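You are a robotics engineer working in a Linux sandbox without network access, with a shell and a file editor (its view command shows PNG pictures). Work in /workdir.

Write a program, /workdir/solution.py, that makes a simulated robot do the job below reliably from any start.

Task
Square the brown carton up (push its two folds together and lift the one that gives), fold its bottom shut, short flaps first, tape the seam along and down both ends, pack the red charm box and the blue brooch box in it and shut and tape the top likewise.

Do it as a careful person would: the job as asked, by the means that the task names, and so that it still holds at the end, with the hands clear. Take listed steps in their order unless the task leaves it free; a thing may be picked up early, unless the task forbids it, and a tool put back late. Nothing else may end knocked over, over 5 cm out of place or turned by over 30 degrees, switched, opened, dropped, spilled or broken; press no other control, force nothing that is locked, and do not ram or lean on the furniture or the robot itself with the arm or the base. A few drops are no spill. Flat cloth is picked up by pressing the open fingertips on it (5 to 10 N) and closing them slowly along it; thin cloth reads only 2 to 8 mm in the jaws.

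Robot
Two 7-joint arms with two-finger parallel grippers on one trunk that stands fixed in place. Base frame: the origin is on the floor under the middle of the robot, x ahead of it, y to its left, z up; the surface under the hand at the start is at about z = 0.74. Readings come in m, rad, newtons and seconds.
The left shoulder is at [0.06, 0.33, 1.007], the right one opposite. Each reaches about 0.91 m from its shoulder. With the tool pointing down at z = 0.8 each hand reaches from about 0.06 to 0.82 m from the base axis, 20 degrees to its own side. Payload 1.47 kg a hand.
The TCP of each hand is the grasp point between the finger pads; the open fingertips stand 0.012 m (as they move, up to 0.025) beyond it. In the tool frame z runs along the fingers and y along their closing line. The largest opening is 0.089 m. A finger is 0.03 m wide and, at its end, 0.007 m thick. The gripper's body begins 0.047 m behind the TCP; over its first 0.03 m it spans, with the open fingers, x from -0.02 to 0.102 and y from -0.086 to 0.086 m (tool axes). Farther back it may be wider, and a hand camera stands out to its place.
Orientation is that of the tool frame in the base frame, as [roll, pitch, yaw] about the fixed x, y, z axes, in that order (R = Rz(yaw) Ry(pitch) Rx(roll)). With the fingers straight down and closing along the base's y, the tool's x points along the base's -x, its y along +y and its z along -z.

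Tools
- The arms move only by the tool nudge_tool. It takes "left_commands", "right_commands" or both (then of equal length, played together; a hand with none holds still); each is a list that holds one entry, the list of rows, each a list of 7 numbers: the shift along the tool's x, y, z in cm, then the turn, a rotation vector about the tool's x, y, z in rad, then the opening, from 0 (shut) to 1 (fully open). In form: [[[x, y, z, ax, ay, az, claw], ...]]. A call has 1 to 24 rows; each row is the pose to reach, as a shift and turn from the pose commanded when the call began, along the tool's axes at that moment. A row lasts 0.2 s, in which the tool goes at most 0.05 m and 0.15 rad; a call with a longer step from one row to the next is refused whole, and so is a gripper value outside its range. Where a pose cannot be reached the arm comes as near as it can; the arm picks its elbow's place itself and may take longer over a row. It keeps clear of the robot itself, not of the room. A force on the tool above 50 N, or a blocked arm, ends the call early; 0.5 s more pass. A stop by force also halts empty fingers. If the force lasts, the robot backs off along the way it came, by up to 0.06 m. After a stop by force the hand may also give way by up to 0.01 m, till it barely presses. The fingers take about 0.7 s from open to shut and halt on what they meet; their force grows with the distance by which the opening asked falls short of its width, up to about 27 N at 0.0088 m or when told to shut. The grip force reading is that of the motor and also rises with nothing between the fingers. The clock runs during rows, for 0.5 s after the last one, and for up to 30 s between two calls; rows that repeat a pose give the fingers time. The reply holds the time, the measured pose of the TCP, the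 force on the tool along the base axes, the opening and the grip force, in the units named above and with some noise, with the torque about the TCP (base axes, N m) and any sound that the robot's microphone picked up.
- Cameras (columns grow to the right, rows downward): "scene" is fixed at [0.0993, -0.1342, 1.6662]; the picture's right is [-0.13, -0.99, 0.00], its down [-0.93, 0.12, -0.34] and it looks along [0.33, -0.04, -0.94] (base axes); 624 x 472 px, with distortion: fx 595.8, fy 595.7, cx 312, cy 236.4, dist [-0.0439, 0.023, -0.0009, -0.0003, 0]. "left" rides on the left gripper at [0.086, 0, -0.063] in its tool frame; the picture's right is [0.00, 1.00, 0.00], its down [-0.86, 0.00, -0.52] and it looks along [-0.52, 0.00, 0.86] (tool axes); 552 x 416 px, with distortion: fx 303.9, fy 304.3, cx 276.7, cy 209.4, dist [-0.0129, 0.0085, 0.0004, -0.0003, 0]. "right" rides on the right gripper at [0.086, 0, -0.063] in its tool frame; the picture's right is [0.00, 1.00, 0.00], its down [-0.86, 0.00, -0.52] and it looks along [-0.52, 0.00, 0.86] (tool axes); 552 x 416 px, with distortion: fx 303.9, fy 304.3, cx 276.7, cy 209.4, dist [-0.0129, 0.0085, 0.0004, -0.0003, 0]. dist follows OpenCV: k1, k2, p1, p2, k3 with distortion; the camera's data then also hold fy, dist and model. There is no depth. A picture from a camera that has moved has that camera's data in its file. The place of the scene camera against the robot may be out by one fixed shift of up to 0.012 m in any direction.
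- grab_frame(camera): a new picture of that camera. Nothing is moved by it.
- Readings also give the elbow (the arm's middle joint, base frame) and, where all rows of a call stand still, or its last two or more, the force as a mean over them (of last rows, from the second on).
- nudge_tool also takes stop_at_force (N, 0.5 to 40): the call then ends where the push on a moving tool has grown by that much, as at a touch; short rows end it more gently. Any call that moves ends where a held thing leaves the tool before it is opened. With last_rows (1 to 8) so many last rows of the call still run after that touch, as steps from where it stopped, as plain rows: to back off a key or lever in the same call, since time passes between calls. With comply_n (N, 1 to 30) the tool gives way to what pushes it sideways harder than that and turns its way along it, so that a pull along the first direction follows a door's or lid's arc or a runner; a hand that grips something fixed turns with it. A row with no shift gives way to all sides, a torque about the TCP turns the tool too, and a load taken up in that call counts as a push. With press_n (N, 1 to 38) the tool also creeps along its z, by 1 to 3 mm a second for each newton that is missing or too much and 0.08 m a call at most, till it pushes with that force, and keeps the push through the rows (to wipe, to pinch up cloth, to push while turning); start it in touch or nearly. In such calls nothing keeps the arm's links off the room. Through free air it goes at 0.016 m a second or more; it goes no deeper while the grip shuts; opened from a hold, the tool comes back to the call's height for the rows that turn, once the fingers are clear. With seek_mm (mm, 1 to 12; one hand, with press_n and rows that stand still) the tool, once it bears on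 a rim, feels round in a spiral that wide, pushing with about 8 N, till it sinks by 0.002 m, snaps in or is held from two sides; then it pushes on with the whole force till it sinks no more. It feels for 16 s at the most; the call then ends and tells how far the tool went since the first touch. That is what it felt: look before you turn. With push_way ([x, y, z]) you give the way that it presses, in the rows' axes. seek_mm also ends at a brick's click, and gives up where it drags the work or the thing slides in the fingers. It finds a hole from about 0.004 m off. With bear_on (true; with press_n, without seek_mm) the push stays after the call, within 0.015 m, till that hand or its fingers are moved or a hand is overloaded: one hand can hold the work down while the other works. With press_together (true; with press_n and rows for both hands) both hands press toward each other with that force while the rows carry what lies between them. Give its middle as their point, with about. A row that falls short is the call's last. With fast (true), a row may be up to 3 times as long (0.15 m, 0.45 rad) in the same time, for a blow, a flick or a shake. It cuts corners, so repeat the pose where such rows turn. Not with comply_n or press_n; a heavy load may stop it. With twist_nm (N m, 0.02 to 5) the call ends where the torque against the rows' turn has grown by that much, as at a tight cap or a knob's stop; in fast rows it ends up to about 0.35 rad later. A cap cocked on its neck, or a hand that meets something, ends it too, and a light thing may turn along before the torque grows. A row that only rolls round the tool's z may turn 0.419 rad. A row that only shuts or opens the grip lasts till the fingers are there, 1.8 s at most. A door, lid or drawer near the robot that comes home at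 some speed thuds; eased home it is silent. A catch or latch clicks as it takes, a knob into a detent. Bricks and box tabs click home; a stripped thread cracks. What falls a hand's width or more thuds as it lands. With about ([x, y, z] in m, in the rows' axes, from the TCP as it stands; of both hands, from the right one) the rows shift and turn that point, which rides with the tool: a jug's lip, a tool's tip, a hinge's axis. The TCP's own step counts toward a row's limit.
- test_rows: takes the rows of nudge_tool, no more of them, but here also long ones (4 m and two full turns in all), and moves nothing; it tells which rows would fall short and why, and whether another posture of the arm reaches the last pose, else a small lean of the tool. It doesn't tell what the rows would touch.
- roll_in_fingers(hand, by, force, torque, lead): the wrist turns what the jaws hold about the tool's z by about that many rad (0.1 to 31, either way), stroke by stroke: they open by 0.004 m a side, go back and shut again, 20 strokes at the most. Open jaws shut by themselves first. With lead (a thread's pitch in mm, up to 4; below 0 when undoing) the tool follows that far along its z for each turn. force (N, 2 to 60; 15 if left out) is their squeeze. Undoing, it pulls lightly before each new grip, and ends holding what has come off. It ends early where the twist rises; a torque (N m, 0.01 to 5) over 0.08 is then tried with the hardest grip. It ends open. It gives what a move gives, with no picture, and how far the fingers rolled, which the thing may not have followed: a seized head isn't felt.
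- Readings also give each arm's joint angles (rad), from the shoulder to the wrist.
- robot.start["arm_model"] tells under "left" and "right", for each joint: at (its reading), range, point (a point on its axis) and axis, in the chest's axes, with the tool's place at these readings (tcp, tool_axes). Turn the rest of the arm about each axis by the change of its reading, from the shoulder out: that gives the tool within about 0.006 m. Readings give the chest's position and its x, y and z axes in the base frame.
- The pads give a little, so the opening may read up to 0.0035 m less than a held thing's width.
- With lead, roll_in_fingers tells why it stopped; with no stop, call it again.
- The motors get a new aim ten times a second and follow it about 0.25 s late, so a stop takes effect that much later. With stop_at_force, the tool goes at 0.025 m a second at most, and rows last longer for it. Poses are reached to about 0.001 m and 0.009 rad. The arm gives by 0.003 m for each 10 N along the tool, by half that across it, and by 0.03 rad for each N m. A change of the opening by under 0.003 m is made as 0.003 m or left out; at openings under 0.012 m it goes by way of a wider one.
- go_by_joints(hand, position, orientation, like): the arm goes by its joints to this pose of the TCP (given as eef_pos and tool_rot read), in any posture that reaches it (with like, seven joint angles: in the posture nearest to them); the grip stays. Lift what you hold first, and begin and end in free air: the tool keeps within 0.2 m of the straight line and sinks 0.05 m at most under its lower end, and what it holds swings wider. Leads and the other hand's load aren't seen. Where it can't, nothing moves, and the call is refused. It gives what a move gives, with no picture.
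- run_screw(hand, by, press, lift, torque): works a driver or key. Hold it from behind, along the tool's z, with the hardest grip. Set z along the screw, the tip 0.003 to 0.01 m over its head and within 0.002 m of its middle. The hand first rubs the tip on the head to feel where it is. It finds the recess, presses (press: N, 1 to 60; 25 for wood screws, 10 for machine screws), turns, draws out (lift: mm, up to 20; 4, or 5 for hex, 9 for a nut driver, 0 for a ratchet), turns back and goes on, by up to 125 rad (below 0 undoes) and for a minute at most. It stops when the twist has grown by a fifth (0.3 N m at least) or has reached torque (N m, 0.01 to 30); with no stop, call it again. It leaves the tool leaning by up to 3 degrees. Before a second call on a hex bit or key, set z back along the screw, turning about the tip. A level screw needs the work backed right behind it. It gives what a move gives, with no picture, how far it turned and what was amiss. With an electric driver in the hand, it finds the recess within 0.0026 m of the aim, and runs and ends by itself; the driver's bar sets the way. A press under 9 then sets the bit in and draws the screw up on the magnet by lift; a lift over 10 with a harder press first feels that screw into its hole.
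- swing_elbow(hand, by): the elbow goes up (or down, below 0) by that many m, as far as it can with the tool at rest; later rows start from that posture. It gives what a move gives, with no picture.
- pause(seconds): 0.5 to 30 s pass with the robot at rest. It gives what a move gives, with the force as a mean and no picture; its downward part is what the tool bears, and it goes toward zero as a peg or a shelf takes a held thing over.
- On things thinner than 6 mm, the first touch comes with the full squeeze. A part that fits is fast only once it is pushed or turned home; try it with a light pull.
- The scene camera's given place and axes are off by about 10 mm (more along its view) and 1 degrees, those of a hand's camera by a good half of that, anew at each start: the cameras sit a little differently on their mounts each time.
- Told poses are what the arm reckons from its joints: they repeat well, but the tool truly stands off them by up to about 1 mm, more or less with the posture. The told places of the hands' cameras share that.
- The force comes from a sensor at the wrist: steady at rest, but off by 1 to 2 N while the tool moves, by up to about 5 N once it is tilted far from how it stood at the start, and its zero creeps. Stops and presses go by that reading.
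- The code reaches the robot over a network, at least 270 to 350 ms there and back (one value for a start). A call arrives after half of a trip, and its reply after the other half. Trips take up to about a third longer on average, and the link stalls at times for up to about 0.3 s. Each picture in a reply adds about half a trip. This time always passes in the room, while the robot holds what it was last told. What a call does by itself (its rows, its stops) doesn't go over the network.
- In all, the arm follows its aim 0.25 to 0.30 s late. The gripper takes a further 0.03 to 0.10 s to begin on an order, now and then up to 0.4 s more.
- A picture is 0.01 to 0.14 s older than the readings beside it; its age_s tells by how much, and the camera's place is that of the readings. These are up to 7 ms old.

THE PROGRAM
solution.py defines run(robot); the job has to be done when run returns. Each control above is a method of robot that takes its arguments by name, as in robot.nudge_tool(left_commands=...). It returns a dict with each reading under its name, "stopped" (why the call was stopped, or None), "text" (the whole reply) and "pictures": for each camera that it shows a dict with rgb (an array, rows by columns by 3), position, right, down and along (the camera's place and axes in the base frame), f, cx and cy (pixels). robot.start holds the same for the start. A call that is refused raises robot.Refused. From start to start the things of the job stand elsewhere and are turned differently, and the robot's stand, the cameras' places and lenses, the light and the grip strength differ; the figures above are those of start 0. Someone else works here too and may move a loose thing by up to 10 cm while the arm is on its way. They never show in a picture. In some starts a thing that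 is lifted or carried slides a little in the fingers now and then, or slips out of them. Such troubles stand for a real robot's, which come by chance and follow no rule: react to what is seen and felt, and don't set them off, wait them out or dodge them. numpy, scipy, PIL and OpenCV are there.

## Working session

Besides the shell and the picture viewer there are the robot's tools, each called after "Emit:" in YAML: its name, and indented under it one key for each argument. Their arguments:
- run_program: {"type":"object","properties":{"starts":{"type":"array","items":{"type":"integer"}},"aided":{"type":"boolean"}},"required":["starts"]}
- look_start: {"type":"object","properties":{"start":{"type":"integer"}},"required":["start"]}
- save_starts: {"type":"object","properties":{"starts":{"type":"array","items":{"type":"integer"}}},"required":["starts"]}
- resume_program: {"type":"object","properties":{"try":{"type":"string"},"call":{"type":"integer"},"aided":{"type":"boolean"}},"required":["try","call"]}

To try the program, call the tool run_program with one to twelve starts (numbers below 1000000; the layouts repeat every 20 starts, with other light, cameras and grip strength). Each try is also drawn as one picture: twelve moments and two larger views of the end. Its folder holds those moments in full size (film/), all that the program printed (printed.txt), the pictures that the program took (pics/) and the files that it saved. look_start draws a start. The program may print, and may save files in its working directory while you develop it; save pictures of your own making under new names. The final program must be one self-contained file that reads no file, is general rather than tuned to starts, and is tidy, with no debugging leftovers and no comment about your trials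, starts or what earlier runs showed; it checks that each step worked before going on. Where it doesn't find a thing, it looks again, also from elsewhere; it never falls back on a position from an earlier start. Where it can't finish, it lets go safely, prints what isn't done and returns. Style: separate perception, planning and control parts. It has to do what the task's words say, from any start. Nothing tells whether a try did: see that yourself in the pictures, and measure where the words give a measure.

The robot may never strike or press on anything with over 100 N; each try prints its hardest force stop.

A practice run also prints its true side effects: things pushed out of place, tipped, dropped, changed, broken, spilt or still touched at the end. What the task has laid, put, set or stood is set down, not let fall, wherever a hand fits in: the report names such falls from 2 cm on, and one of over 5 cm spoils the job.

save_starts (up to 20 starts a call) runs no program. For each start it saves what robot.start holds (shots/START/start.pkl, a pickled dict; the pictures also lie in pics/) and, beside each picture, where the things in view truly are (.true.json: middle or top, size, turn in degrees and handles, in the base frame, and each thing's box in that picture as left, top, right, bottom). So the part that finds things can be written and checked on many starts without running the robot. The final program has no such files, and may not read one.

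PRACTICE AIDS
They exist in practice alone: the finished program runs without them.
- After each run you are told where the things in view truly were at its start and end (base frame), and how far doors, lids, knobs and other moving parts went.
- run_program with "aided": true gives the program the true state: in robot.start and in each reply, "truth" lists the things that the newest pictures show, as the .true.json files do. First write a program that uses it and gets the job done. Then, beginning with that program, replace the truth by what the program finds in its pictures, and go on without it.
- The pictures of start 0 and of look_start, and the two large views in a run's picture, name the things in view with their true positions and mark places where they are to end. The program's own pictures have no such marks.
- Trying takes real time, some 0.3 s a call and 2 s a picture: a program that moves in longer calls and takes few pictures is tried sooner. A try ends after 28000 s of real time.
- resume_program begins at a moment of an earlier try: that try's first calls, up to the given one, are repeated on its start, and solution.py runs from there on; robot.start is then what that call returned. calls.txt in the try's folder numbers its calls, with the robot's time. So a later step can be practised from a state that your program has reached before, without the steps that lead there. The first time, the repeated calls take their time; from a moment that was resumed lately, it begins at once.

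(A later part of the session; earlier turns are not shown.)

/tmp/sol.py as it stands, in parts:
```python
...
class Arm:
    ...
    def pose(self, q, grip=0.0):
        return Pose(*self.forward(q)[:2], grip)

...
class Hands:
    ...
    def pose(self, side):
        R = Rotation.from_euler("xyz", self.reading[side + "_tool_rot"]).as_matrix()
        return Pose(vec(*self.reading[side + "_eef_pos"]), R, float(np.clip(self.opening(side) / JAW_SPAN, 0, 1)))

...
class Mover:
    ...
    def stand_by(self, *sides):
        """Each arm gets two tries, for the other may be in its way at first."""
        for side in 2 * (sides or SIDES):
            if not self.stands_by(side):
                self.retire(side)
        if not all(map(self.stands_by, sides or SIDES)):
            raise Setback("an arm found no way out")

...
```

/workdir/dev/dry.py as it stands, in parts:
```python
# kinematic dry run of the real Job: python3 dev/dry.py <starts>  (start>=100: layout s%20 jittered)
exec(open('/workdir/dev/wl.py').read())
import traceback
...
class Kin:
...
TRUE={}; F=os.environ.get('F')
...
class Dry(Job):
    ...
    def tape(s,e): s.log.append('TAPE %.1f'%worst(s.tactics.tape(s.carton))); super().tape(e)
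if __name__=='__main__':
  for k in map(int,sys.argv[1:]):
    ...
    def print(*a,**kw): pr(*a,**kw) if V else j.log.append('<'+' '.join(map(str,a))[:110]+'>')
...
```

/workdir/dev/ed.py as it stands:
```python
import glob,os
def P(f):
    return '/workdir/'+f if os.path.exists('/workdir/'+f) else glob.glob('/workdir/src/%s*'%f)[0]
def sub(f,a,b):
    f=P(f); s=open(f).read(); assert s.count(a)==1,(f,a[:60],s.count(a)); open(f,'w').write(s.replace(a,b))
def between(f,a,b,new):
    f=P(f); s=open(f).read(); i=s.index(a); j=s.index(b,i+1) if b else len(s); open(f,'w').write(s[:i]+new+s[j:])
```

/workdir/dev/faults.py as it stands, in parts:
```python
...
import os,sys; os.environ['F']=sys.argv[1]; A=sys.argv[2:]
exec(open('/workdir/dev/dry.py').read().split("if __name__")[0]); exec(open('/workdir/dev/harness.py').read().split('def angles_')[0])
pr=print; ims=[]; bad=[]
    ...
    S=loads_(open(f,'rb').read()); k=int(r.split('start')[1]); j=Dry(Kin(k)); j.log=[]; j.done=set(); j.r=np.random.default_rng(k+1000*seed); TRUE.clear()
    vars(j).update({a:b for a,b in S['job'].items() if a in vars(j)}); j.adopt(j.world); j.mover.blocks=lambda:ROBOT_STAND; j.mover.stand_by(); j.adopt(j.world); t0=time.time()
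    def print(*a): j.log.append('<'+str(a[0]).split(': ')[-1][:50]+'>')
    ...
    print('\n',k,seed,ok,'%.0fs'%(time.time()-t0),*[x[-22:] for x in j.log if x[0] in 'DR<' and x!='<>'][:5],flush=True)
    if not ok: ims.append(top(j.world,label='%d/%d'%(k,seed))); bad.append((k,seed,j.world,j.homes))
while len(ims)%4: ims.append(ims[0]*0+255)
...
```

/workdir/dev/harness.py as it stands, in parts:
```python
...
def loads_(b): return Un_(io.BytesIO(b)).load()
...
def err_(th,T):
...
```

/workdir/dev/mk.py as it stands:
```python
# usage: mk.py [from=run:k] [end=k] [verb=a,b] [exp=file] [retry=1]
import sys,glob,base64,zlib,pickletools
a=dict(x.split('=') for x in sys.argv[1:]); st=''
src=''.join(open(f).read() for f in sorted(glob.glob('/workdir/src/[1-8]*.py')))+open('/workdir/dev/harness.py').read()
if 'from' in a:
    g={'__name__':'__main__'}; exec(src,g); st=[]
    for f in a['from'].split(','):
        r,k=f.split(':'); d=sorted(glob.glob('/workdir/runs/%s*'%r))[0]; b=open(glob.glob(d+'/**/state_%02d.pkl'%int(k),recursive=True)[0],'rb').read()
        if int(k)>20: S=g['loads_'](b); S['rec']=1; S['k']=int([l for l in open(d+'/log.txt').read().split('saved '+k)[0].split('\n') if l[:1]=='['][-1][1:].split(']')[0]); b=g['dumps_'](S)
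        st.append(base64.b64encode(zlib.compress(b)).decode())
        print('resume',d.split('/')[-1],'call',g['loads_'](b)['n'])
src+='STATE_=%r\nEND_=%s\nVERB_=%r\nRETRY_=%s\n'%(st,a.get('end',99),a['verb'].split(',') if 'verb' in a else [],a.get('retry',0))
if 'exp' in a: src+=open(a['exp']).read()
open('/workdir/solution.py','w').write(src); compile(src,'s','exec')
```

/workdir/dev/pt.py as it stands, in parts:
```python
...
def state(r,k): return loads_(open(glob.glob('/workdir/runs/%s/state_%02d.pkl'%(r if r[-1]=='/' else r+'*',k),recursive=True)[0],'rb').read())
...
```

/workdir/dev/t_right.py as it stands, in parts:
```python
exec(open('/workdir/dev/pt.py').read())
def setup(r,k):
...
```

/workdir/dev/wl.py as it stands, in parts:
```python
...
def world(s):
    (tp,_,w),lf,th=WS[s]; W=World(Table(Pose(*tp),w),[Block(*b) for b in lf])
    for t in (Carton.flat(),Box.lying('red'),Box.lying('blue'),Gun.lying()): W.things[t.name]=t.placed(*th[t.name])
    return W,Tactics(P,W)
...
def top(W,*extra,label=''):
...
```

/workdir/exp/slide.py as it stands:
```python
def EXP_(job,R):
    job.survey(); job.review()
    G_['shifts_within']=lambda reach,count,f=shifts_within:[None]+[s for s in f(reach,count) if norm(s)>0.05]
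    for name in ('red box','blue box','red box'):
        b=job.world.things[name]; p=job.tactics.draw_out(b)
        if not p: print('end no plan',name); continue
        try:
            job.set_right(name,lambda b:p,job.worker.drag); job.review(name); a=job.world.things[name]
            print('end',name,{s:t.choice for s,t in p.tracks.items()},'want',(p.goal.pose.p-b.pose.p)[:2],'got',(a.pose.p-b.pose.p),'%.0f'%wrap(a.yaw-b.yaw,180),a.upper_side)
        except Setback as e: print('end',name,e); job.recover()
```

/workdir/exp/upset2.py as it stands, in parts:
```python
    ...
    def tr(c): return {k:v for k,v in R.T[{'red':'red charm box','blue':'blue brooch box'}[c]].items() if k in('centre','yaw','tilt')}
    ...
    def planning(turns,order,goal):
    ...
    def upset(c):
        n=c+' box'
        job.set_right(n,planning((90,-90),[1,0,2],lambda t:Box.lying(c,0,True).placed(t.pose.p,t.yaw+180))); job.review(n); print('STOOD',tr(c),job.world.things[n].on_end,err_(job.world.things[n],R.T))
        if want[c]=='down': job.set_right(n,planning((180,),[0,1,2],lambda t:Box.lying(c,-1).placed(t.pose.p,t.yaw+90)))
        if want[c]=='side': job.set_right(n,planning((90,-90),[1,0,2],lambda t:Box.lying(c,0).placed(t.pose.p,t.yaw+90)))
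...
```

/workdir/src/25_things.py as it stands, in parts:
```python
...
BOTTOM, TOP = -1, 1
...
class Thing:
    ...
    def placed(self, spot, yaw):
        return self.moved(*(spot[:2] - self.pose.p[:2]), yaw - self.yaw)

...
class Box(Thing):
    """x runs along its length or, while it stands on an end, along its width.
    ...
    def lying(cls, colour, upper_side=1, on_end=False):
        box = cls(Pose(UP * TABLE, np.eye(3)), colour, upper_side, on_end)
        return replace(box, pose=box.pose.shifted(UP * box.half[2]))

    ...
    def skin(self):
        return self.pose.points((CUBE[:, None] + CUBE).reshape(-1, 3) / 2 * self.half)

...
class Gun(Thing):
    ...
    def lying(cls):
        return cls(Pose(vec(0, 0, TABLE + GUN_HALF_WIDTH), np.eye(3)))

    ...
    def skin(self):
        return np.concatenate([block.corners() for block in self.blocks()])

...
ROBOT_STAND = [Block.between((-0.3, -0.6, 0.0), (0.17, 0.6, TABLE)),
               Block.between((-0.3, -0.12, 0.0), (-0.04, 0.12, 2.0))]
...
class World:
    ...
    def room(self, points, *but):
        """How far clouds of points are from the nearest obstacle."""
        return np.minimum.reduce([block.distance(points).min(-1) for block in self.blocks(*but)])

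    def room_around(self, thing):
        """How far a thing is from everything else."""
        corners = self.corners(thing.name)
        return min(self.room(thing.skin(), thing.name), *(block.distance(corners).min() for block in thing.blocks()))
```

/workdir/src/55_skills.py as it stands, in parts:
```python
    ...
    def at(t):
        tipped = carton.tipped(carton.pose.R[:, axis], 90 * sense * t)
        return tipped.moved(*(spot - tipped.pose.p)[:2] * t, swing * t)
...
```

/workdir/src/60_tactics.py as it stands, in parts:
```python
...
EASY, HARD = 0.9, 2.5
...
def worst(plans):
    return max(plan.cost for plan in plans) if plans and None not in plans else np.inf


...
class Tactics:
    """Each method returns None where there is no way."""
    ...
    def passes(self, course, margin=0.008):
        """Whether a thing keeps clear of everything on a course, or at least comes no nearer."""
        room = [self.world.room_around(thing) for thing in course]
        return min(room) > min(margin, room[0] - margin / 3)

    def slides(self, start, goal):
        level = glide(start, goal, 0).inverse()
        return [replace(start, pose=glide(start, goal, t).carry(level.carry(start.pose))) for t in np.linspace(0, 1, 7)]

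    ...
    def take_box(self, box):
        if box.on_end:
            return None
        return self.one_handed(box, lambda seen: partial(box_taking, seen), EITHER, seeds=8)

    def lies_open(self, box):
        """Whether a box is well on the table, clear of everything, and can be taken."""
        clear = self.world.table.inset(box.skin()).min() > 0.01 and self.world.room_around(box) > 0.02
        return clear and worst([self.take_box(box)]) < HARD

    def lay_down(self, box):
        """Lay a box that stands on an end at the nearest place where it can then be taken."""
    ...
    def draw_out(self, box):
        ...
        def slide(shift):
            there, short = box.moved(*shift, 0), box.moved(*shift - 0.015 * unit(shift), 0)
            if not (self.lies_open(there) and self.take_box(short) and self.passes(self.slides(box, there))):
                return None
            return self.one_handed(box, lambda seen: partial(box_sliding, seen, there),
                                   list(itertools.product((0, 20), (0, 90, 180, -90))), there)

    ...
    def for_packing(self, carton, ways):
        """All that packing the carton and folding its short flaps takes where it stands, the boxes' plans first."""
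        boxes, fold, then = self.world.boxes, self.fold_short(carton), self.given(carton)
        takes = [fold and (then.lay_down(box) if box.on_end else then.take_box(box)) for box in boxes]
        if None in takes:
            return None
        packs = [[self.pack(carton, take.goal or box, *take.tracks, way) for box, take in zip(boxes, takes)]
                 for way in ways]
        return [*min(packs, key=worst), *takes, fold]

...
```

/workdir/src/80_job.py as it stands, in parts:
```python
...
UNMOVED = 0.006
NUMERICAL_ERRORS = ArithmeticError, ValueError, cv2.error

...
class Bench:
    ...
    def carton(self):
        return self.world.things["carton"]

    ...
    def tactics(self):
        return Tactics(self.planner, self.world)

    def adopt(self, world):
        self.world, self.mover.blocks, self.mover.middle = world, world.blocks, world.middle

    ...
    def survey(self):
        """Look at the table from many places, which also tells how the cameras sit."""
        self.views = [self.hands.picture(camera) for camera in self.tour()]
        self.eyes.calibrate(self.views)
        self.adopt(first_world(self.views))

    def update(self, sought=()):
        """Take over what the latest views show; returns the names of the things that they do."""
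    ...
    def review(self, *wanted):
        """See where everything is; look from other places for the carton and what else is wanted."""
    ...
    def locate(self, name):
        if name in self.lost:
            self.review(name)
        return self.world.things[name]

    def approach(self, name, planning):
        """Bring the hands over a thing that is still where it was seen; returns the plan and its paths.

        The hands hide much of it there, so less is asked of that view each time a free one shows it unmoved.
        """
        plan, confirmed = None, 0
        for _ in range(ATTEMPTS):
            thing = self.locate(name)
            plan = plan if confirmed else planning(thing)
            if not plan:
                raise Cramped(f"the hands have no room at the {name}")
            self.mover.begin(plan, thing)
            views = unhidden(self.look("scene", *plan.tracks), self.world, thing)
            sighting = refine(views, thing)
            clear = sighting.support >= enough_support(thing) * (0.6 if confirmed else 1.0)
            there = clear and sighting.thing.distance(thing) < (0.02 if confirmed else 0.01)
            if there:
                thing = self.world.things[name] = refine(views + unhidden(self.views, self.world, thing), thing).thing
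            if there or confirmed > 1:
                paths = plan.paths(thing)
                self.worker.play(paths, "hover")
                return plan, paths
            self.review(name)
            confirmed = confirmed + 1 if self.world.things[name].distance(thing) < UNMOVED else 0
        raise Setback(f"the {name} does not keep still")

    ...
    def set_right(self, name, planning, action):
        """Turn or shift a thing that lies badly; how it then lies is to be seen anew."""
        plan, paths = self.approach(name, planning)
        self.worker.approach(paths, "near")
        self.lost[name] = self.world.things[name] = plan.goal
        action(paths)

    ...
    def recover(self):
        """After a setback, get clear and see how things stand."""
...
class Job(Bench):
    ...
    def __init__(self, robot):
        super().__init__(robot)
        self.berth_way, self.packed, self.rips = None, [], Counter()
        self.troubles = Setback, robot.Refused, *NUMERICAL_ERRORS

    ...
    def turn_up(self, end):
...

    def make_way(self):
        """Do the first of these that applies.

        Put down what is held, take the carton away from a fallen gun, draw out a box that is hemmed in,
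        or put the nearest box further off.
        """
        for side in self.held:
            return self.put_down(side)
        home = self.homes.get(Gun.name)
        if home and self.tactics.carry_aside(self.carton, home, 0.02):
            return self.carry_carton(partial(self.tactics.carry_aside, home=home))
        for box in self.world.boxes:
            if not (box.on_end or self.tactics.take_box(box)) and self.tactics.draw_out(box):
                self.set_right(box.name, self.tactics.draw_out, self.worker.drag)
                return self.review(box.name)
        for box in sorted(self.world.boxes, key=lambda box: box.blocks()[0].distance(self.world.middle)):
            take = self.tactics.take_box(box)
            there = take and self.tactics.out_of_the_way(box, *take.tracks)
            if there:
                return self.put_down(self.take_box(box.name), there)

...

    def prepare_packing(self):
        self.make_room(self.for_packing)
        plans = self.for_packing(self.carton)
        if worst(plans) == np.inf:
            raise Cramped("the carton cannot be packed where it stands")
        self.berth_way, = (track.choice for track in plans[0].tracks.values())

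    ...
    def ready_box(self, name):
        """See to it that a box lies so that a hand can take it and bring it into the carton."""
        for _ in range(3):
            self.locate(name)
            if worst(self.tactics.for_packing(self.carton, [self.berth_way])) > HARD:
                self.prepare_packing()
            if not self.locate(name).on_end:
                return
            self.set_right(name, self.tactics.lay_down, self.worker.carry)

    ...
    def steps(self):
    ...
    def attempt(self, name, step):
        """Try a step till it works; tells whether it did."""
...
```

Emit:
resume_program:
  try: "102_start174"
  call: 734
  aided: true

```text
start 174: the program ran to its end; ended at 1390 s after 56 calls; force stops 0; side effects: order brooch was dropped, not set down; picture: runs/105_start174/film.png
truly, at the start (base frame, m): brown carton middle [0.512, -0.006, 0.742], turned -107.0 degrees; red charm box middle [0.601, 0.223, 0.755], turned -121.0 degrees; brown carton inside top [0.469, 0.007, 0.818], turned -107.0 degrees; blue brooch box middle [0.453, 0.224, 0.757], turned 80.0 degrees; brown carton back bottom flap middle [0.383, -0.124, 0.751], turned to 0.0 degrees (shut 90.0, open 0.0); brown carton back wall middle [0.468, -0.15, 0.751], turned to 178.0 degrees (shut 90.0, open 0.0); brown carton left bottom flap middle [0.44, 0.047, 0.748], turned to 0.0 degrees (shut 90.0, open 0.0); brown carton front bottom flap middle [0.427, 0.019, 0.742], turned to 0.0 degrees (shut 90.0, open 0.0); brown carton back top flap middle [0.553, -0.176, 0.751], turned to 0.0 degrees (shut 90.0, open 0.0); brown carton left wall middle [0.521, 0.022, 0.748], turned to 2.0 degrees (shut 90.0, open 0.0); brown carton front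 top flap middle [0.597, -0.032, 0.742], turned to 0.0 degrees (shut 90.0, open 0.0); brown carton left top flap middle [0.602, -0.002, 0.748], turned to 0.0 degrees (shut 90.0, open 0.0); red tape gun middle [0.529, -0.354, 0.769], turned 7.0 degrees
truly, at the end (base frame, m): brown carton middle [0.508, -0.022, 0.792], turned 168.0 degrees; brown carton right top flap middle [0.453, 0.069, 0.839], turned to 90.0 degrees (shut 90.0, open 0.0); brown carton back top flap middle [0.525, 0.092, 0.843], turned to 90.3 degrees (shut 90.0, open 0.0); brown carton right wall middle [0.415, 0.076, 0.792], turned to 87.4 degrees (shut 90.0, open 0.0); brown carton back wall middle [0.533, 0.13, 0.792], turned to 92.6 degrees (shut 90.0, open 0.0); brown carton front top flap middle [0.515, 0.015, 0.843], turned to 90.3 degrees (shut 90.0, open 0.0)
truly, parts that move: brown carton back bottom flap turns from 90 (shut) to 0 (open) degrees: 0 at the start, -2.3 to 90.3 on the way, 90 at the end; brown carton back wall turns from 90 (shut) to 0 (open) degrees: 178 at the start, 45 to 178 on the way, 92.6 at the end; brown carton left bottom flap turns from 90 (shut) to 0 (open) degrees: 0 at the start, 0 to 128.9 on the way, 89.7 at the end; brown carton front bottom flap turns from 90 (shut) to 0 (open) degrees: 0 at the start, -0.7 to 90.7 on the way, 90 at the end; brown carton back top flap turns from 90 (shut) to 0 (open) degrees: 0 at the start, -2.3 to 90.3 on the way, 90.3 at the end; brown carton left wall turns from 90 (shut) to 0 (open) degrees: 2 at the start, 2 to 135 on the way, 87.4 at the end; brown carton front top flap turns from 90 (shut) to 0 (open) degrees: 0 at the start, -0.6 to 90.6 on the way, 90.3 at the end; brown carton left top flap turns from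 90 (shut) to 0 (open) degrees: 0 at the start, 0 to 126.8 on the way, 90 at the end
end #790 t=1388 real 117
```

Emit:
resume_program:
  try: "102_start179"
  call: 678
  aided: true

```text
start 179: the program ran to its end; ended at 1417 s after 142 calls; force stops 0; side effects: none; picture: runs/106_start179/film.png
truly, at the start (base frame, m): brown carton middle [0.44, -0.206, 0.742], turned -83.0 degrees; red charm box middle [0.503, 0.003, 0.755], turned 86.0 degrees; brown carton inside top [0.395, -0.211, 0.818], turned -83.0 degrees; blue brooch box middle [0.375, 0.026, 0.757], turned 56.0 degrees; brown carton left top flap middle [0.52, -0.165, 0.748], turned to 0.0 degrees (shut 90.0, open 0.0); brown carton back bottom flap middle [0.37, -0.365, 0.751], turned to 0.0 degrees (shut 90.0, open 0.0); brown carton back wall middle [0.458, -0.354, 0.751], turned to 178.0 degrees (shut 90.0, open 0.0); brown carton front top flap middle [0.528, -0.195, 0.742], turned to 0.0 degrees (shut 90.0, open 0.0); brown carton left wall middle [0.436, -0.176, 0.748], turned to 2.0 degrees (shut 90.0, open 0.0); brown carton back top flap middle [0.546, -0.343, 0.751], turned to 0.0 degrees (shut 90.0, open 0.0); brown carton front bottom flap middle [0.351, -0.216, 0.742], turned to 0.0 degrees (shut 90.0, open 0.0); red tape gun middle [0.446, -0.53, 0.769], turned -1.0 degrees; brown carton left bottom flap middle [0.352, -0.186, 0.748], turned to 0.0 degrees (shut 90.0, open 0.0); carton leaflet middle [0.767, -0.267, 0.873], turned -98.0 degrees
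truly, at the end (base frame, m): brown carton middle [0.532, -0.215, 0.792], turned -147.0 degrees; brown carton back top flap middle [0.464, -0.121, 0.843], turned to 90.3 degrees (shut 90.0, open 0.0); red tape gun middle [0.441, -0.528, 0.769], turned 1.0 degrees; brown carton back wall middle [0.444, -0.089, 0.792], turned to 92.4 degrees (shut 90.0, open 0.0); brown carton left top flap middle [0.546, -0.116, 0.839], turned to 90.0 degrees (shut 90.0, open 0.0); brown carton right top flap middle [0.429, -0.188, 0.839], turned to 90.0 degrees (shut 90.0, open 0.0)
truly, parts that move: brown carton left top flap turns from 90 (shut) to 0 (open) degrees: 0 at the start, 0 to 125.6 on the way, 90 at the end; brown carton back bottom flap turns from 90 (shut) to 0 (open) degrees: 0 at the start, -2.3 to 90.3 on the way, 90.1 at the end; brown carton back wall turns from 90 (shut) to 0 (open) degrees: 178 at the start, 45 to 178 on the way, 92.4 at the end; brown carton front top flap turns from 90 (shut) to 0 (open) degrees: 0 at the start, -2.2 to 90.3 on the way, 90.3 at the end; brown carton left wall turns from 90 (shut) to 0 (open) degrees: 2 at the start, 2 to 135 on the way, 87.6 at the end; brown carton back top flap turns from 90 (shut) to 0 (open) degrees: 0 at the start, 0 to 90.3 on the way, 90.3 at the end; brown carton front bottom flap turns from 90 (shut) to 0 (open) degrees: 0 at the start, -0.1 to 90.6 on the way, 90.1 at the end; brown carton left bottom flap turns from 90 (shut) to 0 (open) degrees: 0 at the start, 0 to 126.8 on the way, 89.7 at the end
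end #820 t=1416 real 335
```

```bash
cd /workdir && cut -c1-170 runs/104_start202/log.txt; echo; grep -v "see [0-9]" runs/105_start174/log.txt | cut -c1-150; echo;  grep -v "see [0-9]\|bear" runs/106_start179/log.txt | cut -c1-150 | head -20
```

```text
   #505 see 363,-114,119 sk91 1,-3,-7,1 s0.51 err -9,16,-54/0.3 | sk90 B87,?,?,41 T0,?,1,-1 @305,-167
   #505 see tape gun s0.82 err 0,1,0/0.7 up [0. 0. 1.] at [ 0.411 -0.566] -34
   #505 see red box s0.99 err -0,-0,0/0.9 up [0. 0. 1.] at [ 0.601 -0.013] 44
   #546 see 372,-129,29 sk90  s0.70 err -0,-0,0/0.4 | sk90 B87,86,47,41 T0,1,1,-1 @305,-167
[10] pack the red box #546 t=978 real 76 cpu 9
FAIL #546 line 2981, in pack
    self.put_in(name)
    ~~~~~~~~~~~^^^^^^
  File "solution.py", line 2970, in put_in
    self.ready_box(name)
    ~~~~~~~~~~~~~~^^^^^^
  File "solution.py", line 2962, in ready_box
    self.prepare_packing()
    ~~~~~~~~~~~~~~~~~~~~^^
  File "solution.py", line 2942, in prepare_packing
    self.make_room(self.for_packing)
    ~~~~~~~~~~~~~~^^^^^^^^^^^^^^^^^^
  File "solution.py", line 2799, in make_room
    self.carry_carton(partial(self.tactics.carry_for, need=need))
    ~~~~~~~~~~~~~~~~~^^^^^^^^^^^^^^^^^^^^^^^^^^^^^^^^^^^^^^^^^^^^
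  File "solution.py", line 2792, in carry_carton
    action = self.worker.tip if self.carton.long_flaps.max() > LONG_FOLDED else self.worker.carry
                                ^^^^^^^^^^^^^^^^^^^^^^
  File "solution.py", line 562, in long_flaps
    return self.flaps[self.upper_end][2:]
           ~~~~~~~~~~^^^^^^^^^^^^^^^^
KeyError: 0

end #546 t=978 real 77

   #742 see tape gun s0.53 err 2,-2,-0/-0.1 up [0.1 1.  0. ] at [ 0.75  -0.535] 3
[16] put the tape gun back #742 t=1298 real 20 cpu 8
   #748 at tape gun cost 0.64 {'r': (1, 20, 0.0, 0)} err 0,-1,-0/-0.2 
   #760 see tape gun s0.91 err 2,2,0/1.2 up [0. 0. 1.] at [ 0.71 -0.26] -13
   #767 at tape gun cost 0.62 {'r': ()} err 0,2,0/1.0 
   #770 see tape gun s0.63 err 1,1,0/1.5 up [0. 0. 1.] at [ 0.71 -0.26] -13
   #778 held tape gun s0.55 d [ 1.  0. -6.] [0.  1.3 0. ] err 1,1,-1/0.0
   #781 nudge_tool stopped in row 14 (right hand): the force on the tool changed by as mu
end #790 t=1388 real 117

   #683 see tape gun s0.46 err ? up [ 0.4 -0.9  0. ] at [ 0.681 -0.525] -75
[15] tape the top #683 t=1169 real 13 cpu 8
   #689 at tape gun cost 0.96 {'r': (1, 0, 0.022, 15)} err 2,-1,0/0.1 
   #700 see tape gun s0.64 err 3,3,0/-0.2 up [ 0.4 -0.9  0. ] at [ 0.622 -0.365] 14
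   #704 at tape gun cost 0.21 {'r': (1, 0, 0.0, 0)} err 3,2,0/-0.6 
   #714 see tape gun s0.87 err 2,3,0/1.4 up [0. 0. 1.] at [ 0.554 -0.623] -45
   #721 at tape gun cost 1.13 {'r': ()} err 1,3,0/0.4 
   #724 see tape gun s0.51 err 0,3,0/1.8 up [0. 0. 1.] at [ 0.554 -0.623] -44
   #741 held tape gun s0.58 d [ 3.  0. -8.] [ 0.   1.4 -0. ] err -2,3,-2/-12.3
   #786 nudge_tool  heard: rip, snap, rip
   #787 nudge_tool  heard: snap
   #801 held tape gun s0.55 d [ 3.  0. -7.] [-0.   0.9 -0. ] err 1,0,-3/0.2
   #804 nudge_tool stopped in row 15 (right hand): the force on the tool changed by as mu
   #813 see tape gun s0.91 err 1,4,0/1.4 up [0. 0. 1.] at [ 0.586 -0.569] 2
   #813 tape 1 yyy
   #813 tape -1 ???
   #820 tape 0 yyyyyyyyyy
   #820 tape 1 yyy
   #820 tape -1 yyy
[16] put the tape gun back #820 t=1416 real 335 cpu 15
```

View /workdir/runs/104_start202/film.png

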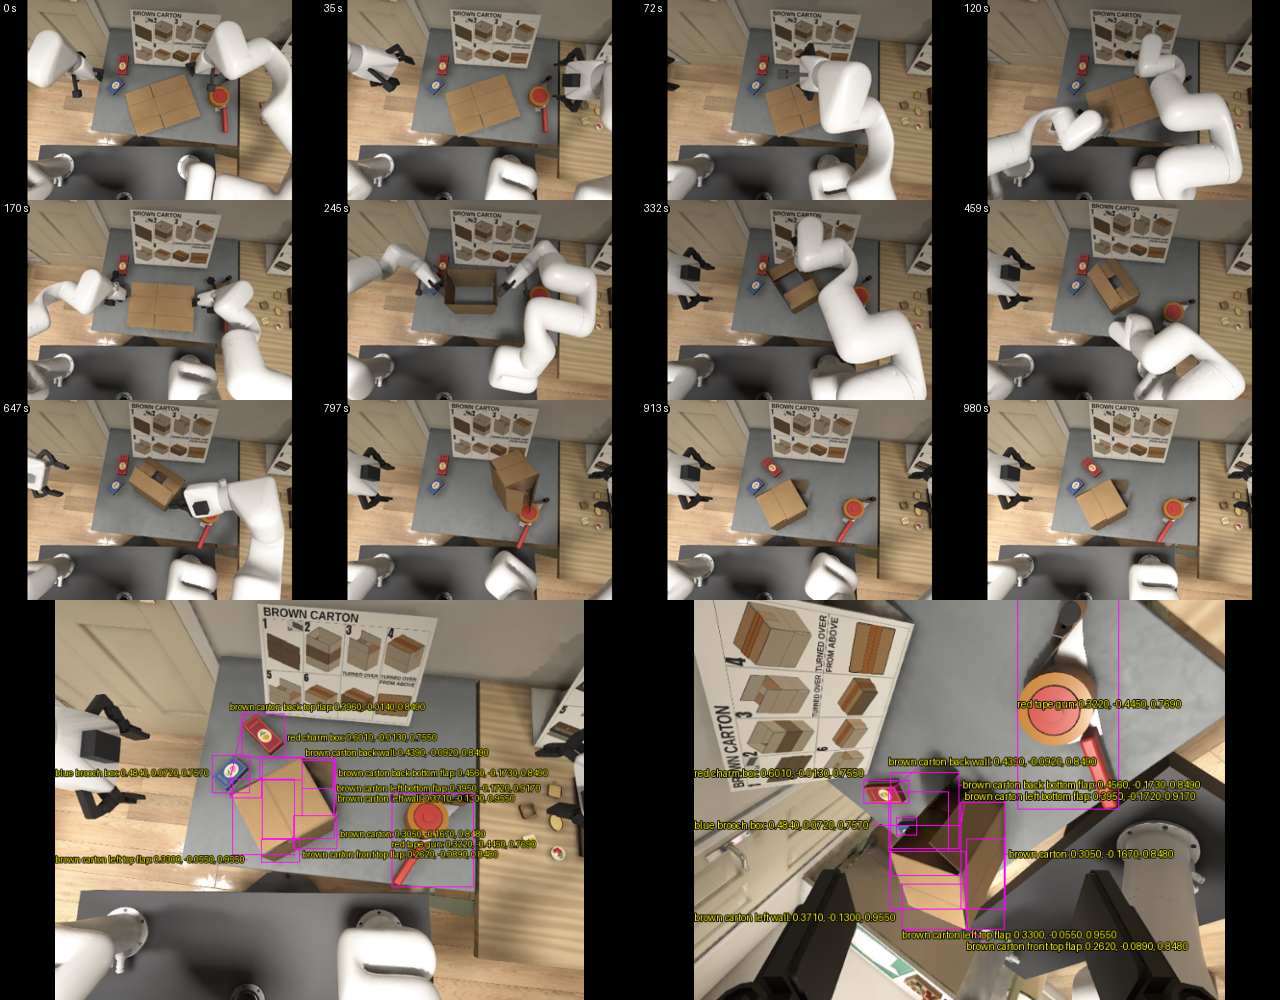

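```bash
cd /workdir && python3 - <<'E'
exec(open('dev/ed.py').read())
sub('80_','''    def prepare_packing(self):
''','''    def prepare_packing(self):
        self.turn_up(TOP)
''')
sub('80_','''            if worst(self.tactics.for_packing(self.carton, [self.berth_way])) > HARD:
''','''            if self.carton.upper_end != TOP or worst(self.tactics.for_packing(self.carton, [self.berth_way])) > HARD:
''')
sub('80_','NUMERICAL_ERRORS = ArithmeticError, ValueError, cv2.error','COMPUTING_ERRORS = ArithmeticError, LookupError, ValueError, cv2.error')
sub('80_','*NUMERICAL_ERRORS','*COMPUTING_ERRORS')
E
cat > /tmp/t.py <<'E'
import os,sys; os.environ['F']=''
exec(open('/workdir/dev/pt.py').read()); __name__='x'
S=state('102_start202/',23)
exec(open('/workdir/dev/dry.py').read().split("if __name__")[0].replace("exec(open('/workdir/dev/wl.py').read())",""))
j=Dry(Kin(202)); j.log=[]; j.done=set(); vars(j).update({a:b for a,b in S['job'].items() if a in vars(j)}); W=j.world; j.adopt(W); j.mover.blocks=lambda:ROBOT_STAND; j.mover.stand_by(); j.adopt(W); t0=time.time()
print([j.attempt(*st) for st in j.steps()[10:12]],j.log,time.time()-t0)
E
python3 /tmp/t.py; (timeout 500 python3 dev/faults.py mb 9 12 0:3 062 > /tmp/a.txt 2>&1 & timeout 500 python3 dev/faults.py db 9 12 0:3 062 > /tmp/b.txt 2>&1; wait; cat /tmp/a.txt; echo; echo; cat /tmp/b.txt)
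```

```text
Could not pack the red box yet: the hands have no room at the carton
[True, True] ['box_', 'box_', 'pack', 'box_', 'pack'] 33.75904965400696

 42 0 False 10s o room at the red box>

 42 1 False 9s

 42 2 False 10s o room at the red box>

 44 0 False 9s

 44 1 False 9s

 44 2 False 8s

 45 0 False 8s

 45 1 False 8s

 45 2 False 8s

 46 0 False 1s

 46 1 False 1s

 46 2 False 1s

 47 0 False 9s

 47 1 False 9s

 47 2 False 9s

 48 0 False 9s

 48 1 False 10s

 48 2 False 10s

 50 0 False 9s

 50 1 False 8s

 50 2 False 8s

 52 0 False 8s

 52 1 False 8s

 52 2 False 8s

 53 0 False 8s

 53 1 False 8s

 53 2 False 8s

 55 0 False 8s

 55 1 False 8s

 55 2 False 8s

 60 0 False 8s

 60 1 False 7s

 60 2 False 7s

 61 0 False 10s

 61 1 False 10s

 61 2 False 10s



 42 0 False 25s DROP0

 42 1 False 10s DROP-1

 42 2 False 24s DROP0

 44 0 False 8s DROP1

 44 1 False 8s DROP0

 44 2 False 8s DROP-1

 45 0 False 9s DROP1

 45 1 False 19s DROP1
```

```bash
cd /workdir && sed -i "s#    if not ok: ims.append#    if not ok and 'Traceback' in j.log[-1]+'Traceback'*('File' in j.log[-1]): print(j.log[-1])\n    if not ok: ims.append#" dev/faults.py; timeout 100 python3 dev/faults.py mb 9 12 0:1 062_start46 | tail -20; ls -d runs/*/state_09.pkl | cut -d/ -f2 | tr '\n' ' '
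```

```text
 46 0 False 1s
ast):
  File "/workdir/dev/faults.py", line 12, in <module>
    try: ok=all(j.attempt(*st) for st in j.steps()[int(A[0]):int(A[1])])
            ~~~^^^^^^^^^^^^^^^^^^^^^^^^^^^^^^^^^^^^^^^^^^^^^^^^^^^^^^^^^
  File "/workdir/dev/faults.py", line 12, in <genexpr>
    try: ok=all(j.attempt(*st) for st in j.steps()[int(A[0]):int(A[1])])
                ~~~~~~~~~^^^^^
  File "<string>", line 3016, in attempt
  File "<string>", line 2986, in pack
AttributeError: 'dict' object has no attribute 'append'

043_start0 047_start1 047_start12 047_start3 047_start4 051_start10 051_start13 051_start16 051_start5 051_start8 051_start9 052_start11 052_start14 052_start17 052_start18 052_start19 052_start20 052_start21 052_start23 052_start24 052_start32 052_start6 058_start22 058_start29 058_start36 058_start43 062_start42 062_start44 062_start45 062_start46 062_start47 062_start48 062_start50 062_start52 062_start53 062_start55 062_start60 062_start61 093_start142 093_start144 093_start145 093_start146 093_start147 093_start149 094_start142 094_start145 094_start146 094_start147 094_start148 094_start149 097_start201 097_start202 097_start203 097_start204 097_start208 097_start210 097_start211 097_start215 102_start165 102_start167 102_start174 102_start176 102_start179 102_start200 102_start201 102_start202 102_start210 102_start211 
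```

```bash
cd /workdir && sed -i "s#if a in vars(j)}); j.adopt(j.world); j.mover.blocks#if a in vars(j)}); j.packed=list(j.packed); j.adopt(j.world); j.mover.blocks#" dev/faults.py; (timeout 1500 python3 dev/faults.py mb 9 12 0:4 062 052 > /tmp/a.txt 2>&1 & timeout 1500 python3 dev/faults.py db 9 12 0:3 062 > /tmp/b.txt 2>&1; wait; cat /tmp/a.txt; echo; echo; cat /tmp/b.txt)
```

```text
Still running in the background as job /tmp/bash_jobs.1000/c8b812ce46f8 (pid 17540).
```

```bash
cat /tmp/a.txt; echo; echo; cat /tmp/b.txt
```

```text
ok9 ok8 ok8 ok8 ok8 ok8 ok9 ok9 ok9 ok9 ok10 ok9 ok1 ok1 ok1 ok1 ok9 ok9 ok10 ok10 ok10 ok10 ok10 ok10 ok9 ok9 ok10 ok9 ok9 ok16 ok8 ok8 ok9 ok9 ok9 ok9 ok9 ok9 ok9 ok9 ok9 ok9 ok10 ok9 ok12 ok11 ok11 ok11 ok9 ok9 ok9 ok9 ok8 ok8 ok8 ok8 ok8 ok8 ok8 ok8 ok9 ok9 ok9 ok9 ok10 ok11 ok10 ok19 ok8 ok7 ok8 ok8 ok10 ok10 ok10 ok10 ok8 ok8 ok8 ok7 ok9 ok9 ok9 ok9 ok8 ok8 ok8 ok9 ok9 ok9 ok8 ok9 

ok23 ok9 ok29 ok715 ok14 ok17 ok14 ok18 
```

```bash
cd /workdir && cat /tmp/b.txt; echo; cat > /tmp/t.py <<'E'
import os,sys; os.environ['F']='db'
exec(open('/workdir/dev/dry.py').read().split("if __name__")[0]); exec(open('/workdir/dev/harness.py').read().split('def angles_')[0])
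ims=[]
for k,seed in ((44,0),(45,2)):
    S=loads_(open('/workdir/runs/062_start%d/state_09.pkl'%k,'rb').read()); j=Dry(Kin(k)); j.log=[]; j.done=set(); j.r=np.random.default_rng(k+1000*seed); TRUE.clear()
    vars(j).update({a:b for a,b in S['job'].items() if a in vars(j)}); j.packed=[]; j.adopt(j.world); j.mover.blocks=lambda:ROBOT_STAND; j.mover.stand_by(); j.adopt(j.world)
    class Stop(BaseException): pass
    cf=Tactics.carry_for
    def carry_for(s,c,need,lift):
        if any(b.on_end for b in s.world.boxes): raise Stop
        return cf(s,c,need,lift)
    Tactics.carry_for=carry_for
    try: print(all(j.attempt(*st) for st in j.steps()[9:12]))
    except Stop:
        T=j.tactics
        for b in j.world.boxes:
            t=time.time(); print(k,j.log,b.name,b.on_end,b.pose.p,'%.3f'%j.world.room_around(b),'%.3f'%j.world.room(b.skin(),b.name,'carton'),worst([T.lay_down(b) if b.on_end else T.take_box(b)]),time.time()-t)
        ims.append(top(j.world,label=str(k)))
    Tactics.carry_for=cf
cv2.imwrite('/workdir/view/a.png',np.hstack(ims)[...,::-1])
E
timeout 300 python3 /tmp/t.py
```

```text
ok23 ok9 ok29 ok715 ok14 ok17 ok14 ok18 
Could not pack the red box yet: 
Could not pack the blue box yet: 
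44 ['carr', 'box_', 'pack', 'DROP1', 'box_', 'pack', 'box_', 'pack', 'DROP0'] blue box True [ 0.593 -0.041  0.782] 0.002 0.136 inf 1.1912105083465576
Could not pack the red box yet: 
45 ['carr', 'box_', 'pack', 'DROP0'] blue box False [0.432 0.198 0.757] 0.061 0.157 0.1793894589738802 0.016936540603637695
45 ['carr', 'box_', 'pack', 'DROP0'] red box True [0.63  0.086 0.8  ] 0.017 0.109 inf 0.958791971206665
```

```bash
cd /workdir && python3 - <<'E'
exec(open('dev/ed.py').read())
sub('60_','''    def lies_open(self, box):
        """Whether a box is well on the table, clear of everything, and can be taken."""
''','''    def get_at(self, box):
        return self.lay_down(box) if box.on_end else self.take_box(box)

    def lies_open(self, box):
        """Whether a box is well on the table, clear of everything, and can be got at."""
''')
sub('60_','clear and worst([self.take_box(box)]) < HARD','clear and worst([self.get_at(box)]) < HARD')
sub('60_','(self.lies_open(there) and self.take_box(short) and self.passes(self.slides(box, there)))','(self.passes(self.slides(box, there)) and self.lies_open(there) and self.get_at(short))')
sub('60_','''[fold and (then.lay_down(box) if box.on_end else then.take_box(box)) for box in boxes]''','''[fold and then.get_at(box) for box in boxes]''')
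sub('80_','''        for box in self.world.boxes:
            if not (box.on_end or self.tactics.take_box(box)) and self.tactics.draw_out(box):
                self.set_right(box.name, self.tactics.draw_out, self.worker.drag)
                return self.review(box.name)
''','''        for box in filter(self.is_hemmed_in, self.world.boxes):
            return self.draw_out(box.name)
''')
sub('80_','''    def make_way(self):''','''    def is_hemmed_in(self, box):
        return not self.tactics.get_at(box) and self.tactics.draw_out(box) is not None

    def draw_out(self, name):
        self.set_right(name, self.tactics.draw_out, self.worker.drag)
        self.review(name)

    def make_way(self):''')
sub('80_','''            self.locate(name)
            if self.carton.upper_end''','''            if self.is_hemmed_in(self.locate(name)):
                self.draw_out(name)
            if self.carton.upper_end''')
E
awk 'length>120' src/*.py; (timeout 1100 python3 dev/faults.py db 9 12 0:3 062 > /tmp/a.txt 2>&1 & timeout 1100 python3 dev/faults.py db 9 12 0:3 052 > /tmp/b.txt 2>&1 &) ; cat exp/upset2.py
```

```text
def PRE_(job,R):
    pack0=job.pack; done=set(); v=int(round(R.start['left_eef_pos'][0]*1e4))%4
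    want=dict(zip(('red','blue'),(('end','side'),('side','down'),('down','end'),('side','side'))[v])); print('Could: variant',want)
    def tr(c): return {k:v for k,v in R.T[{'red':'red charm box','blue':'blue brooch box'}[c]].items() if k in('centre','yaw','tilt')}
    def tilt(a,b,half,camera,lean):
        grip=2*half[0]/JAW_SPAN
        grasp=tip_at(vec(0,*np.maximum(0.002,half[1:]-0.022)),frame(leaning(-Y,lean),Y*camera),grip)
        def hand(t,lift=0.0):
            Rr=turn(X,90*t); return glide(a,b,t).carry(Pose(UP*(np.abs(Rr[2])@half+lift),Rr)).carry(grasp).gripping(grip-0.004/JAW_SPAN)
        ar,fr=hand(0).gripping(1.0),hand(1).gripping(1.0)
        return dict(hover=[ar.shifted(UP*0.08)],near=[ar],carry=[hand(t,0.01) for t in np.linspace(0,1,9)],down=[hand(1)],release=[fr],leave=[fr.shifted(UP*0.08)])
    def planning(turns,order,goal):
        def plan(box):
            T=job.tactics; P=[]
            for tu in turns:
                for by in (0,40,-40,80,-80):
                    there=box.moved(0,0,tu+by); g=goal(there)
                    if job.world.room_around(g)>0.01: P.append(T.one_handed(box,lambda seen,tu=tu,there=there:partial(tilt,seen.moved(0,0,tu),there,seen.half[order]),list(itertools.product(BOTH_WAYS,(30,45,60))),g,seeds=8))
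            return cheapest(P)
        return plan
    def upset(c):
        n=c+' box'
        job.set_right(n,planning((90,-90),[1,0,2],lambda t:Box.lying(c,0,True).placed(t.pose.p,t.yaw+180))); job.review(n); print('STOOD',tr(c),job.world.things[n].on_end,err_(job.world.things[n],R.T))
        if want[c]=='down': job.set_right(n,planning((180,),[0,1,2],lambda t:Box.lying(c,-1).placed(t.pose.p,t.yaw+90)))
        if want[c]=='side': job.set_right(n,planning((90,-90),[1,0,2],lambda t:Box.lying(c,0).placed(t.pose.p,t.yaw+90)))
    def pack(c):
        if c not in done:
            done.add(c); n=c+' box'; old=job.world.things[n]; upset(c)
            del job.world.things[n]; job.lost[n]=old; job.recover(); print('UPSET #%d'%R.n,c,want[c],tr(c))
        return pack0(c)
    type(job).pack=lambda s,c:pack(c)
    f0=G_['follow_up']
    def fu(*a,**k):
        r=f0(*a,**k); t=r.thing
        if isinstance(t,Box) and t.colour in done: print('      box',t.colour,t.upper_side,t.on_end,'s%.2f'%r.support,err_(t,R.T))
        return r
    G_['follow_up']=fu
```

```bash
cd /workdir && python3 - <<'E'
s=open('exp/upset2.py').read()
body=s[s.index("    def tr(c)"):s.index("    def upset(c)")]
open('exp/slide2.py','w').write('def EXP_(job,R):\n'+body+'''    job.survey(); job.review()
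    for c in ('red','blue'):
        n=c+' box'
        try:
            job.set_right(n,planning((90,-90),[1,0,2],lambda t:Box.lying(c,0,True).placed(t.pose.p,t.yaw+180)),job.worker.carry); job.review(n)
            b=job.world.things[n]; p=job.tactics.draw_out(b); print('end stood',c,b.on_end,p and (p.goal.pose.p-b.pose.p)@b.pose.R)
            job.draw_out(n); a=job.world.things[n]; print('end drawn',a.on_end,a.upper_side,(a.pose.p-b.pose.p)@b.pose.R,err_(a,R.T),bool(job.tactics.get_at(a)))
        except Setback as e: print('end',n,e); job.recover()
''')
E
python3 dev/mk.py exp=exp/slide2.py
```

```text
(no output)
```

Emit:
run_program:
  starts: [202,207,214]
  aided: true

```text
start 202: the program ran to its end; ended at 220 s after 135 calls; force stops 0; side effects: none; picture: runs/107_start202/film.png
truly, at the start (base frame, m): brown carton middle [0.363, -0.117, 0.742], turned -71.0 degrees; red charm box middle [0.615, 0.036, 0.755], turned 85.0 degrees; brown carton inside top [0.321, -0.131, 0.818], turned -71.0 degrees; blue brooch box middle [0.484, 0.072, 0.757], turned -131.0 degrees; brown carton back wall middle [0.412, -0.259, 0.751], turned to 178.0 degrees (shut 90.0, open 0.0); red tape gun middle [0.389, -0.503, 0.769], turned -1.0 degrees; brown carton back top flap middle [0.496, -0.23, 0.751], turned to 0.0 degrees (shut 90.0, open 0.0); brown carton back bottom flap middle [0.327, -0.287, 0.751], turned to 0.0 degrees (shut 90.0, open 0.0); brown carton left top flap middle [0.434, -0.061, 0.748], turned to 0.0 degrees (shut 90.0, open 0.0); carton leaflet middle [0.713, -0.245, 0.873], turned -94.0 degrees; brown carton front top flap middle [0.447, -0.088, 0.742], turned to 0.0 degrees (shut 90.0, open 0.0); brown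 carton left wall middle [0.354, -0.088, 0.748], turned to 2.0 degrees (shut 90.0, open 0.0); brown carton left bottom flap middle [0.273, -0.116, 0.748], turned to 0.0 degrees (shut 90.0, open 0.0); brown carton front bottom flap middle [0.279, -0.145, 0.742], turned to 0.0 degrees (shut 90.0, open 0.0)
truly, at the end (base frame, m): brown carton middle [0.363, -0.117, 0.742], turned -71.0 degrees; red charm box middle [0.615, 0.036, 0.8], turned 166.0 degrees; brown carton inside top [0.321, -0.131, 0.818], turned -71.0 degrees; blue brooch box middle [0.462, 0.069, 0.782], turned 150.0 degrees; red tape gun middle [0.389, -0.503, 0.769], turned -1.0 degrees
truly, parts that move: brown carton back wall turns from 90 (shut) to 0 (open) degrees: 178 at the start, 178 to 178 on the way, 178 at the end; brown carton back top flap turns from 90 (shut) to 0 (open) degrees: 0 at the start, 0 to 0 on the way, 0 at the end; brown carton back bottom flap turns from 90 (shut) to 0 (open) degrees: 0 at the start, 0 to 0 on the way, 0 at the end; brown carton left top flap turns from 90 (shut) to 0 (open) degrees: 0 at the start, 0 to 0 on the way, 0 at the end; brown carton front top flap turns from 90 (shut) to 0 (open) degrees: 0 at the start, 0 to 0 on the way, 0 at the end; brown carton left wall turns from 90 (shut) to 0 (open) degrees: 2 at the start, 2 to 2 on the way, 2 at the end; brown carton left bottom flap turns from 90 (shut) to 0 (open) degrees: 0 at the start, 0 to 0 on the way, 0 at the end; brown carton front bottom flap turns from 90 (shut) to 0 (open) degrees: 0 at the start, 0 to 0 on the way, 0 at the end
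end stood red True [-0.029 -0.009  0.   ]
end drawn True 0 [-0.  0.  0.] -2,1,0/87.9 True
end stood blue True [0.026 0.015 0.   ]
end drawn True 0 [0.019 0.012 0.   ] -2,-1,0/-89.1 True

start 207: the program ran to its end; ended at 224 s after 133 calls; force stops 0; side effects: none; picture: runs/107_start207/film.png
truly, at the start (base frame, m): brown carton middle [0.53, -0.108, 0.742], turned -94.0 degrees; red charm box middle [0.533, 0.141, 0.755], turned 62.0 degrees; brown carton inside top [0.485, -0.104, 0.818], turned -94.0 degrees; blue brooch box middle [0.403, 0.087, 0.757], turned 12.0 degrees; brown carton back wall middle [0.519, -0.257, 0.751], turned to 178.0 degrees (shut 90.0, open 0.0); brown carton back bottom flap middle [0.431, -0.251, 0.751], turned to 0.0 degrees (shut 90.0, open 0.0); brown carton back top flap middle [0.608, -0.264, 0.751], turned to 0.0 degrees (shut 90.0, open 0.0); brown carton front bottom flap middle [0.441, -0.101, 0.742], turned to 0.0 degrees (shut 90.0, open 0.0); brown carton left wall middle [0.532, -0.078, 0.748], turned to 2.0 degrees (shut 90.0, open 0.0); brown carton left bottom flap middle [0.447, -0.071, 0.748], turned to 0.0 degrees (shut 90.0, open 0.0); brown carton front top flap middle [0.619, -0.114, 0.742], turned to 0.0 degrees (shut 90.0, open 0.0); brown carton left top flap middle [0.617, -0.084, 0.748], turned to 0.0 degrees (shut 90.0, open 0.0); red tape gun middle [0.562, -0.443, 0.769], turned 7.0 degrees; carton leaflet middle [0.778, -0.107, 0.873], turned -80.0 degrees
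truly, at the end (base frame, m): brown carton middle [0.53, -0.108, 0.742], turned -94.0 degrees; red charm box middle [0.533, 0.142, 0.8], turned 23.0 degrees; brown carton inside top [0.485, -0.104, 0.818], turned -94.0 degrees; blue brooch box middle [0.404, 0.087, 0.782], turned 92.0 degrees
truly, parts that move: brown carton back wall turns from 90 (shut) to 0 (open) degrees: 178 at the start, 178 to 178 on the way, 178 at the end; brown carton back bottom flap turns from 90 (shut) to 0 (open) degrees: 0 at the start, 0 to 0 on the way, 0 at the end; brown carton back top flap turns from 90 (shut) to 0 (open) degrees: 0 at the start, 0 to 0 on the way, 0 at the end; brown carton front bottom flap turns from 90 (shut) to 0 (open) degrees: 0 at the start, 0 to 0 on the way, 0 at the end; brown carton left wall turns from 90 (shut) to 0 (open) degrees: 2 at the start, 2 to 2 on the way, 2 at the end; brown carton left bottom flap turns from 90 (shut) to 0 (open) degrees: 0 at the start, 0 to 0 on the way, 0 at the end; brown carton front top flap turns from 90 (shut) to 0 (open) degrees: 0 at the start, 0 to 0 on the way, 0 at the end; brown carton left top flap turns from 90 (shut) to 0 (open) degrees: 0 at the start, 0 to 0 on the way, 0 at the end
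end stood red True [ 0.028 -0.012  0.   ]
end drawn True 0 [ 0. -0.  0.] 1,-1,0/89.4 True
end stood blue True [0.001 0.03  0.   ]
end drawn True 0 [0. 0. 0.] -1,-0,0/88.9 True

start 214: the program ran to its end; ended at 227 s after 134 calls; force stops 0; side effects: none; picture: runs/107_start214/film.png
truly, at the start (base frame, m): brown carton middle [0.512, -0.006, 0.742], turned -107.0 degrees; red charm box middle [0.601, 0.223, 0.755], turned -121.0 degrees; brown carton inside top [0.469, 0.007, 0.818], turned -107.0 degrees; blue brooch box middle [0.453, 0.224, 0.757], turned 80.0 degrees; brown carton back wall middle [0.468, -0.15, 0.751], turned to 178.0 degrees (shut 90.0, open 0.0); brown carton back bottom flap middle [0.383, -0.124, 0.751], turned to 0.0 degrees (shut 90.0, open 0.0); brown carton front bottom flap middle [0.427, 0.019, 0.742], turned to 0.0 degrees (shut 90.0, open 0.0); brown carton left wall middle [0.521, 0.022, 0.748], turned to 2.0 degrees (shut 90.0, open 0.0); brown carton back top flap middle [0.553, -0.176, 0.751], turned to 0.0 degrees (shut 90.0, open 0.0); brown carton left bottom flap middle [0.44, 0.047, 0.748], turned to 0.0 degrees (shut 90.0, open 0.0); brown carton front top flap middle [0.597, -0.032, 0.742], turned to 0.0 degrees (shut 90.0, open 0.0); brown carton left top flap middle [0.602, -0.002, 0.748], turned to 0.0 degrees (shut 90.0, open 0.0); red tape gun middle [0.529, -0.354, 0.769], turned 7.0 degrees; carton leaflet middle [0.805, -0.022, 0.873], turned -90.0 degrees
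truly, at the end (base frame, m): brown carton middle [0.512, -0.006, 0.742], turned -107.0 degrees; red charm box middle [0.602, 0.222, 0.8], turned 159.0 degrees; brown carton inside top [0.469, 0.007, 0.818], turned -107.0 degrees; blue brooch box middle [0.429, 0.222, 0.782], turned -1.0 degrees; red tape gun middle [0.529, -0.354, 0.769], turned 7.0 degrees
truly, parts that move: brown carton back wall turns from 90 (shut) to 0 (open) degrees: 178 at the start, 178 to 178 on the way, 178 at the end; brown carton back bottom flap turns from 90 (shut) to 0 (open) degrees: 0 at the start, 0 to 0 on the way, 0 at the end; brown carton front bottom flap turns from 90 (shut) to 0 (open) degrees: 0 at the start, 0 to 0 on the way, 0 at the end; brown carton left wall turns from 90 (shut) to 0 (open) degrees: 2 at the start, 2 to 2 on the way, 2 at the end; brown carton back top flap turns from 90 (shut) to 0 (open) degrees: 0 at the start, 0 to 0 on the way, 0 at the end; brown carton left bottom flap turns from 90 (shut) to 0 (open) degrees: 0 at the start, 0 to 0 on the way, 0 at the end; brown carton front top flap turns from 90 (shut) to 0 (open) degrees: 0 at the start, 0 to 0 on the way, 0 at the end; brown carton left top flap turns from 90 (shut) to 0 (open) degrees: 0 at the start, 0 to 0 on the way, 0 at the end
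end stood red True [0.028 0.01  0.   ]
end drawn True 0 [0. 0. 0.] 2,-2,0/-88.9 True
end stood blue True [0.03 0.   0.  ]
end drawn True 0 [0.026 0.001 0.   ] 2,-2,0/-89.9 True
```

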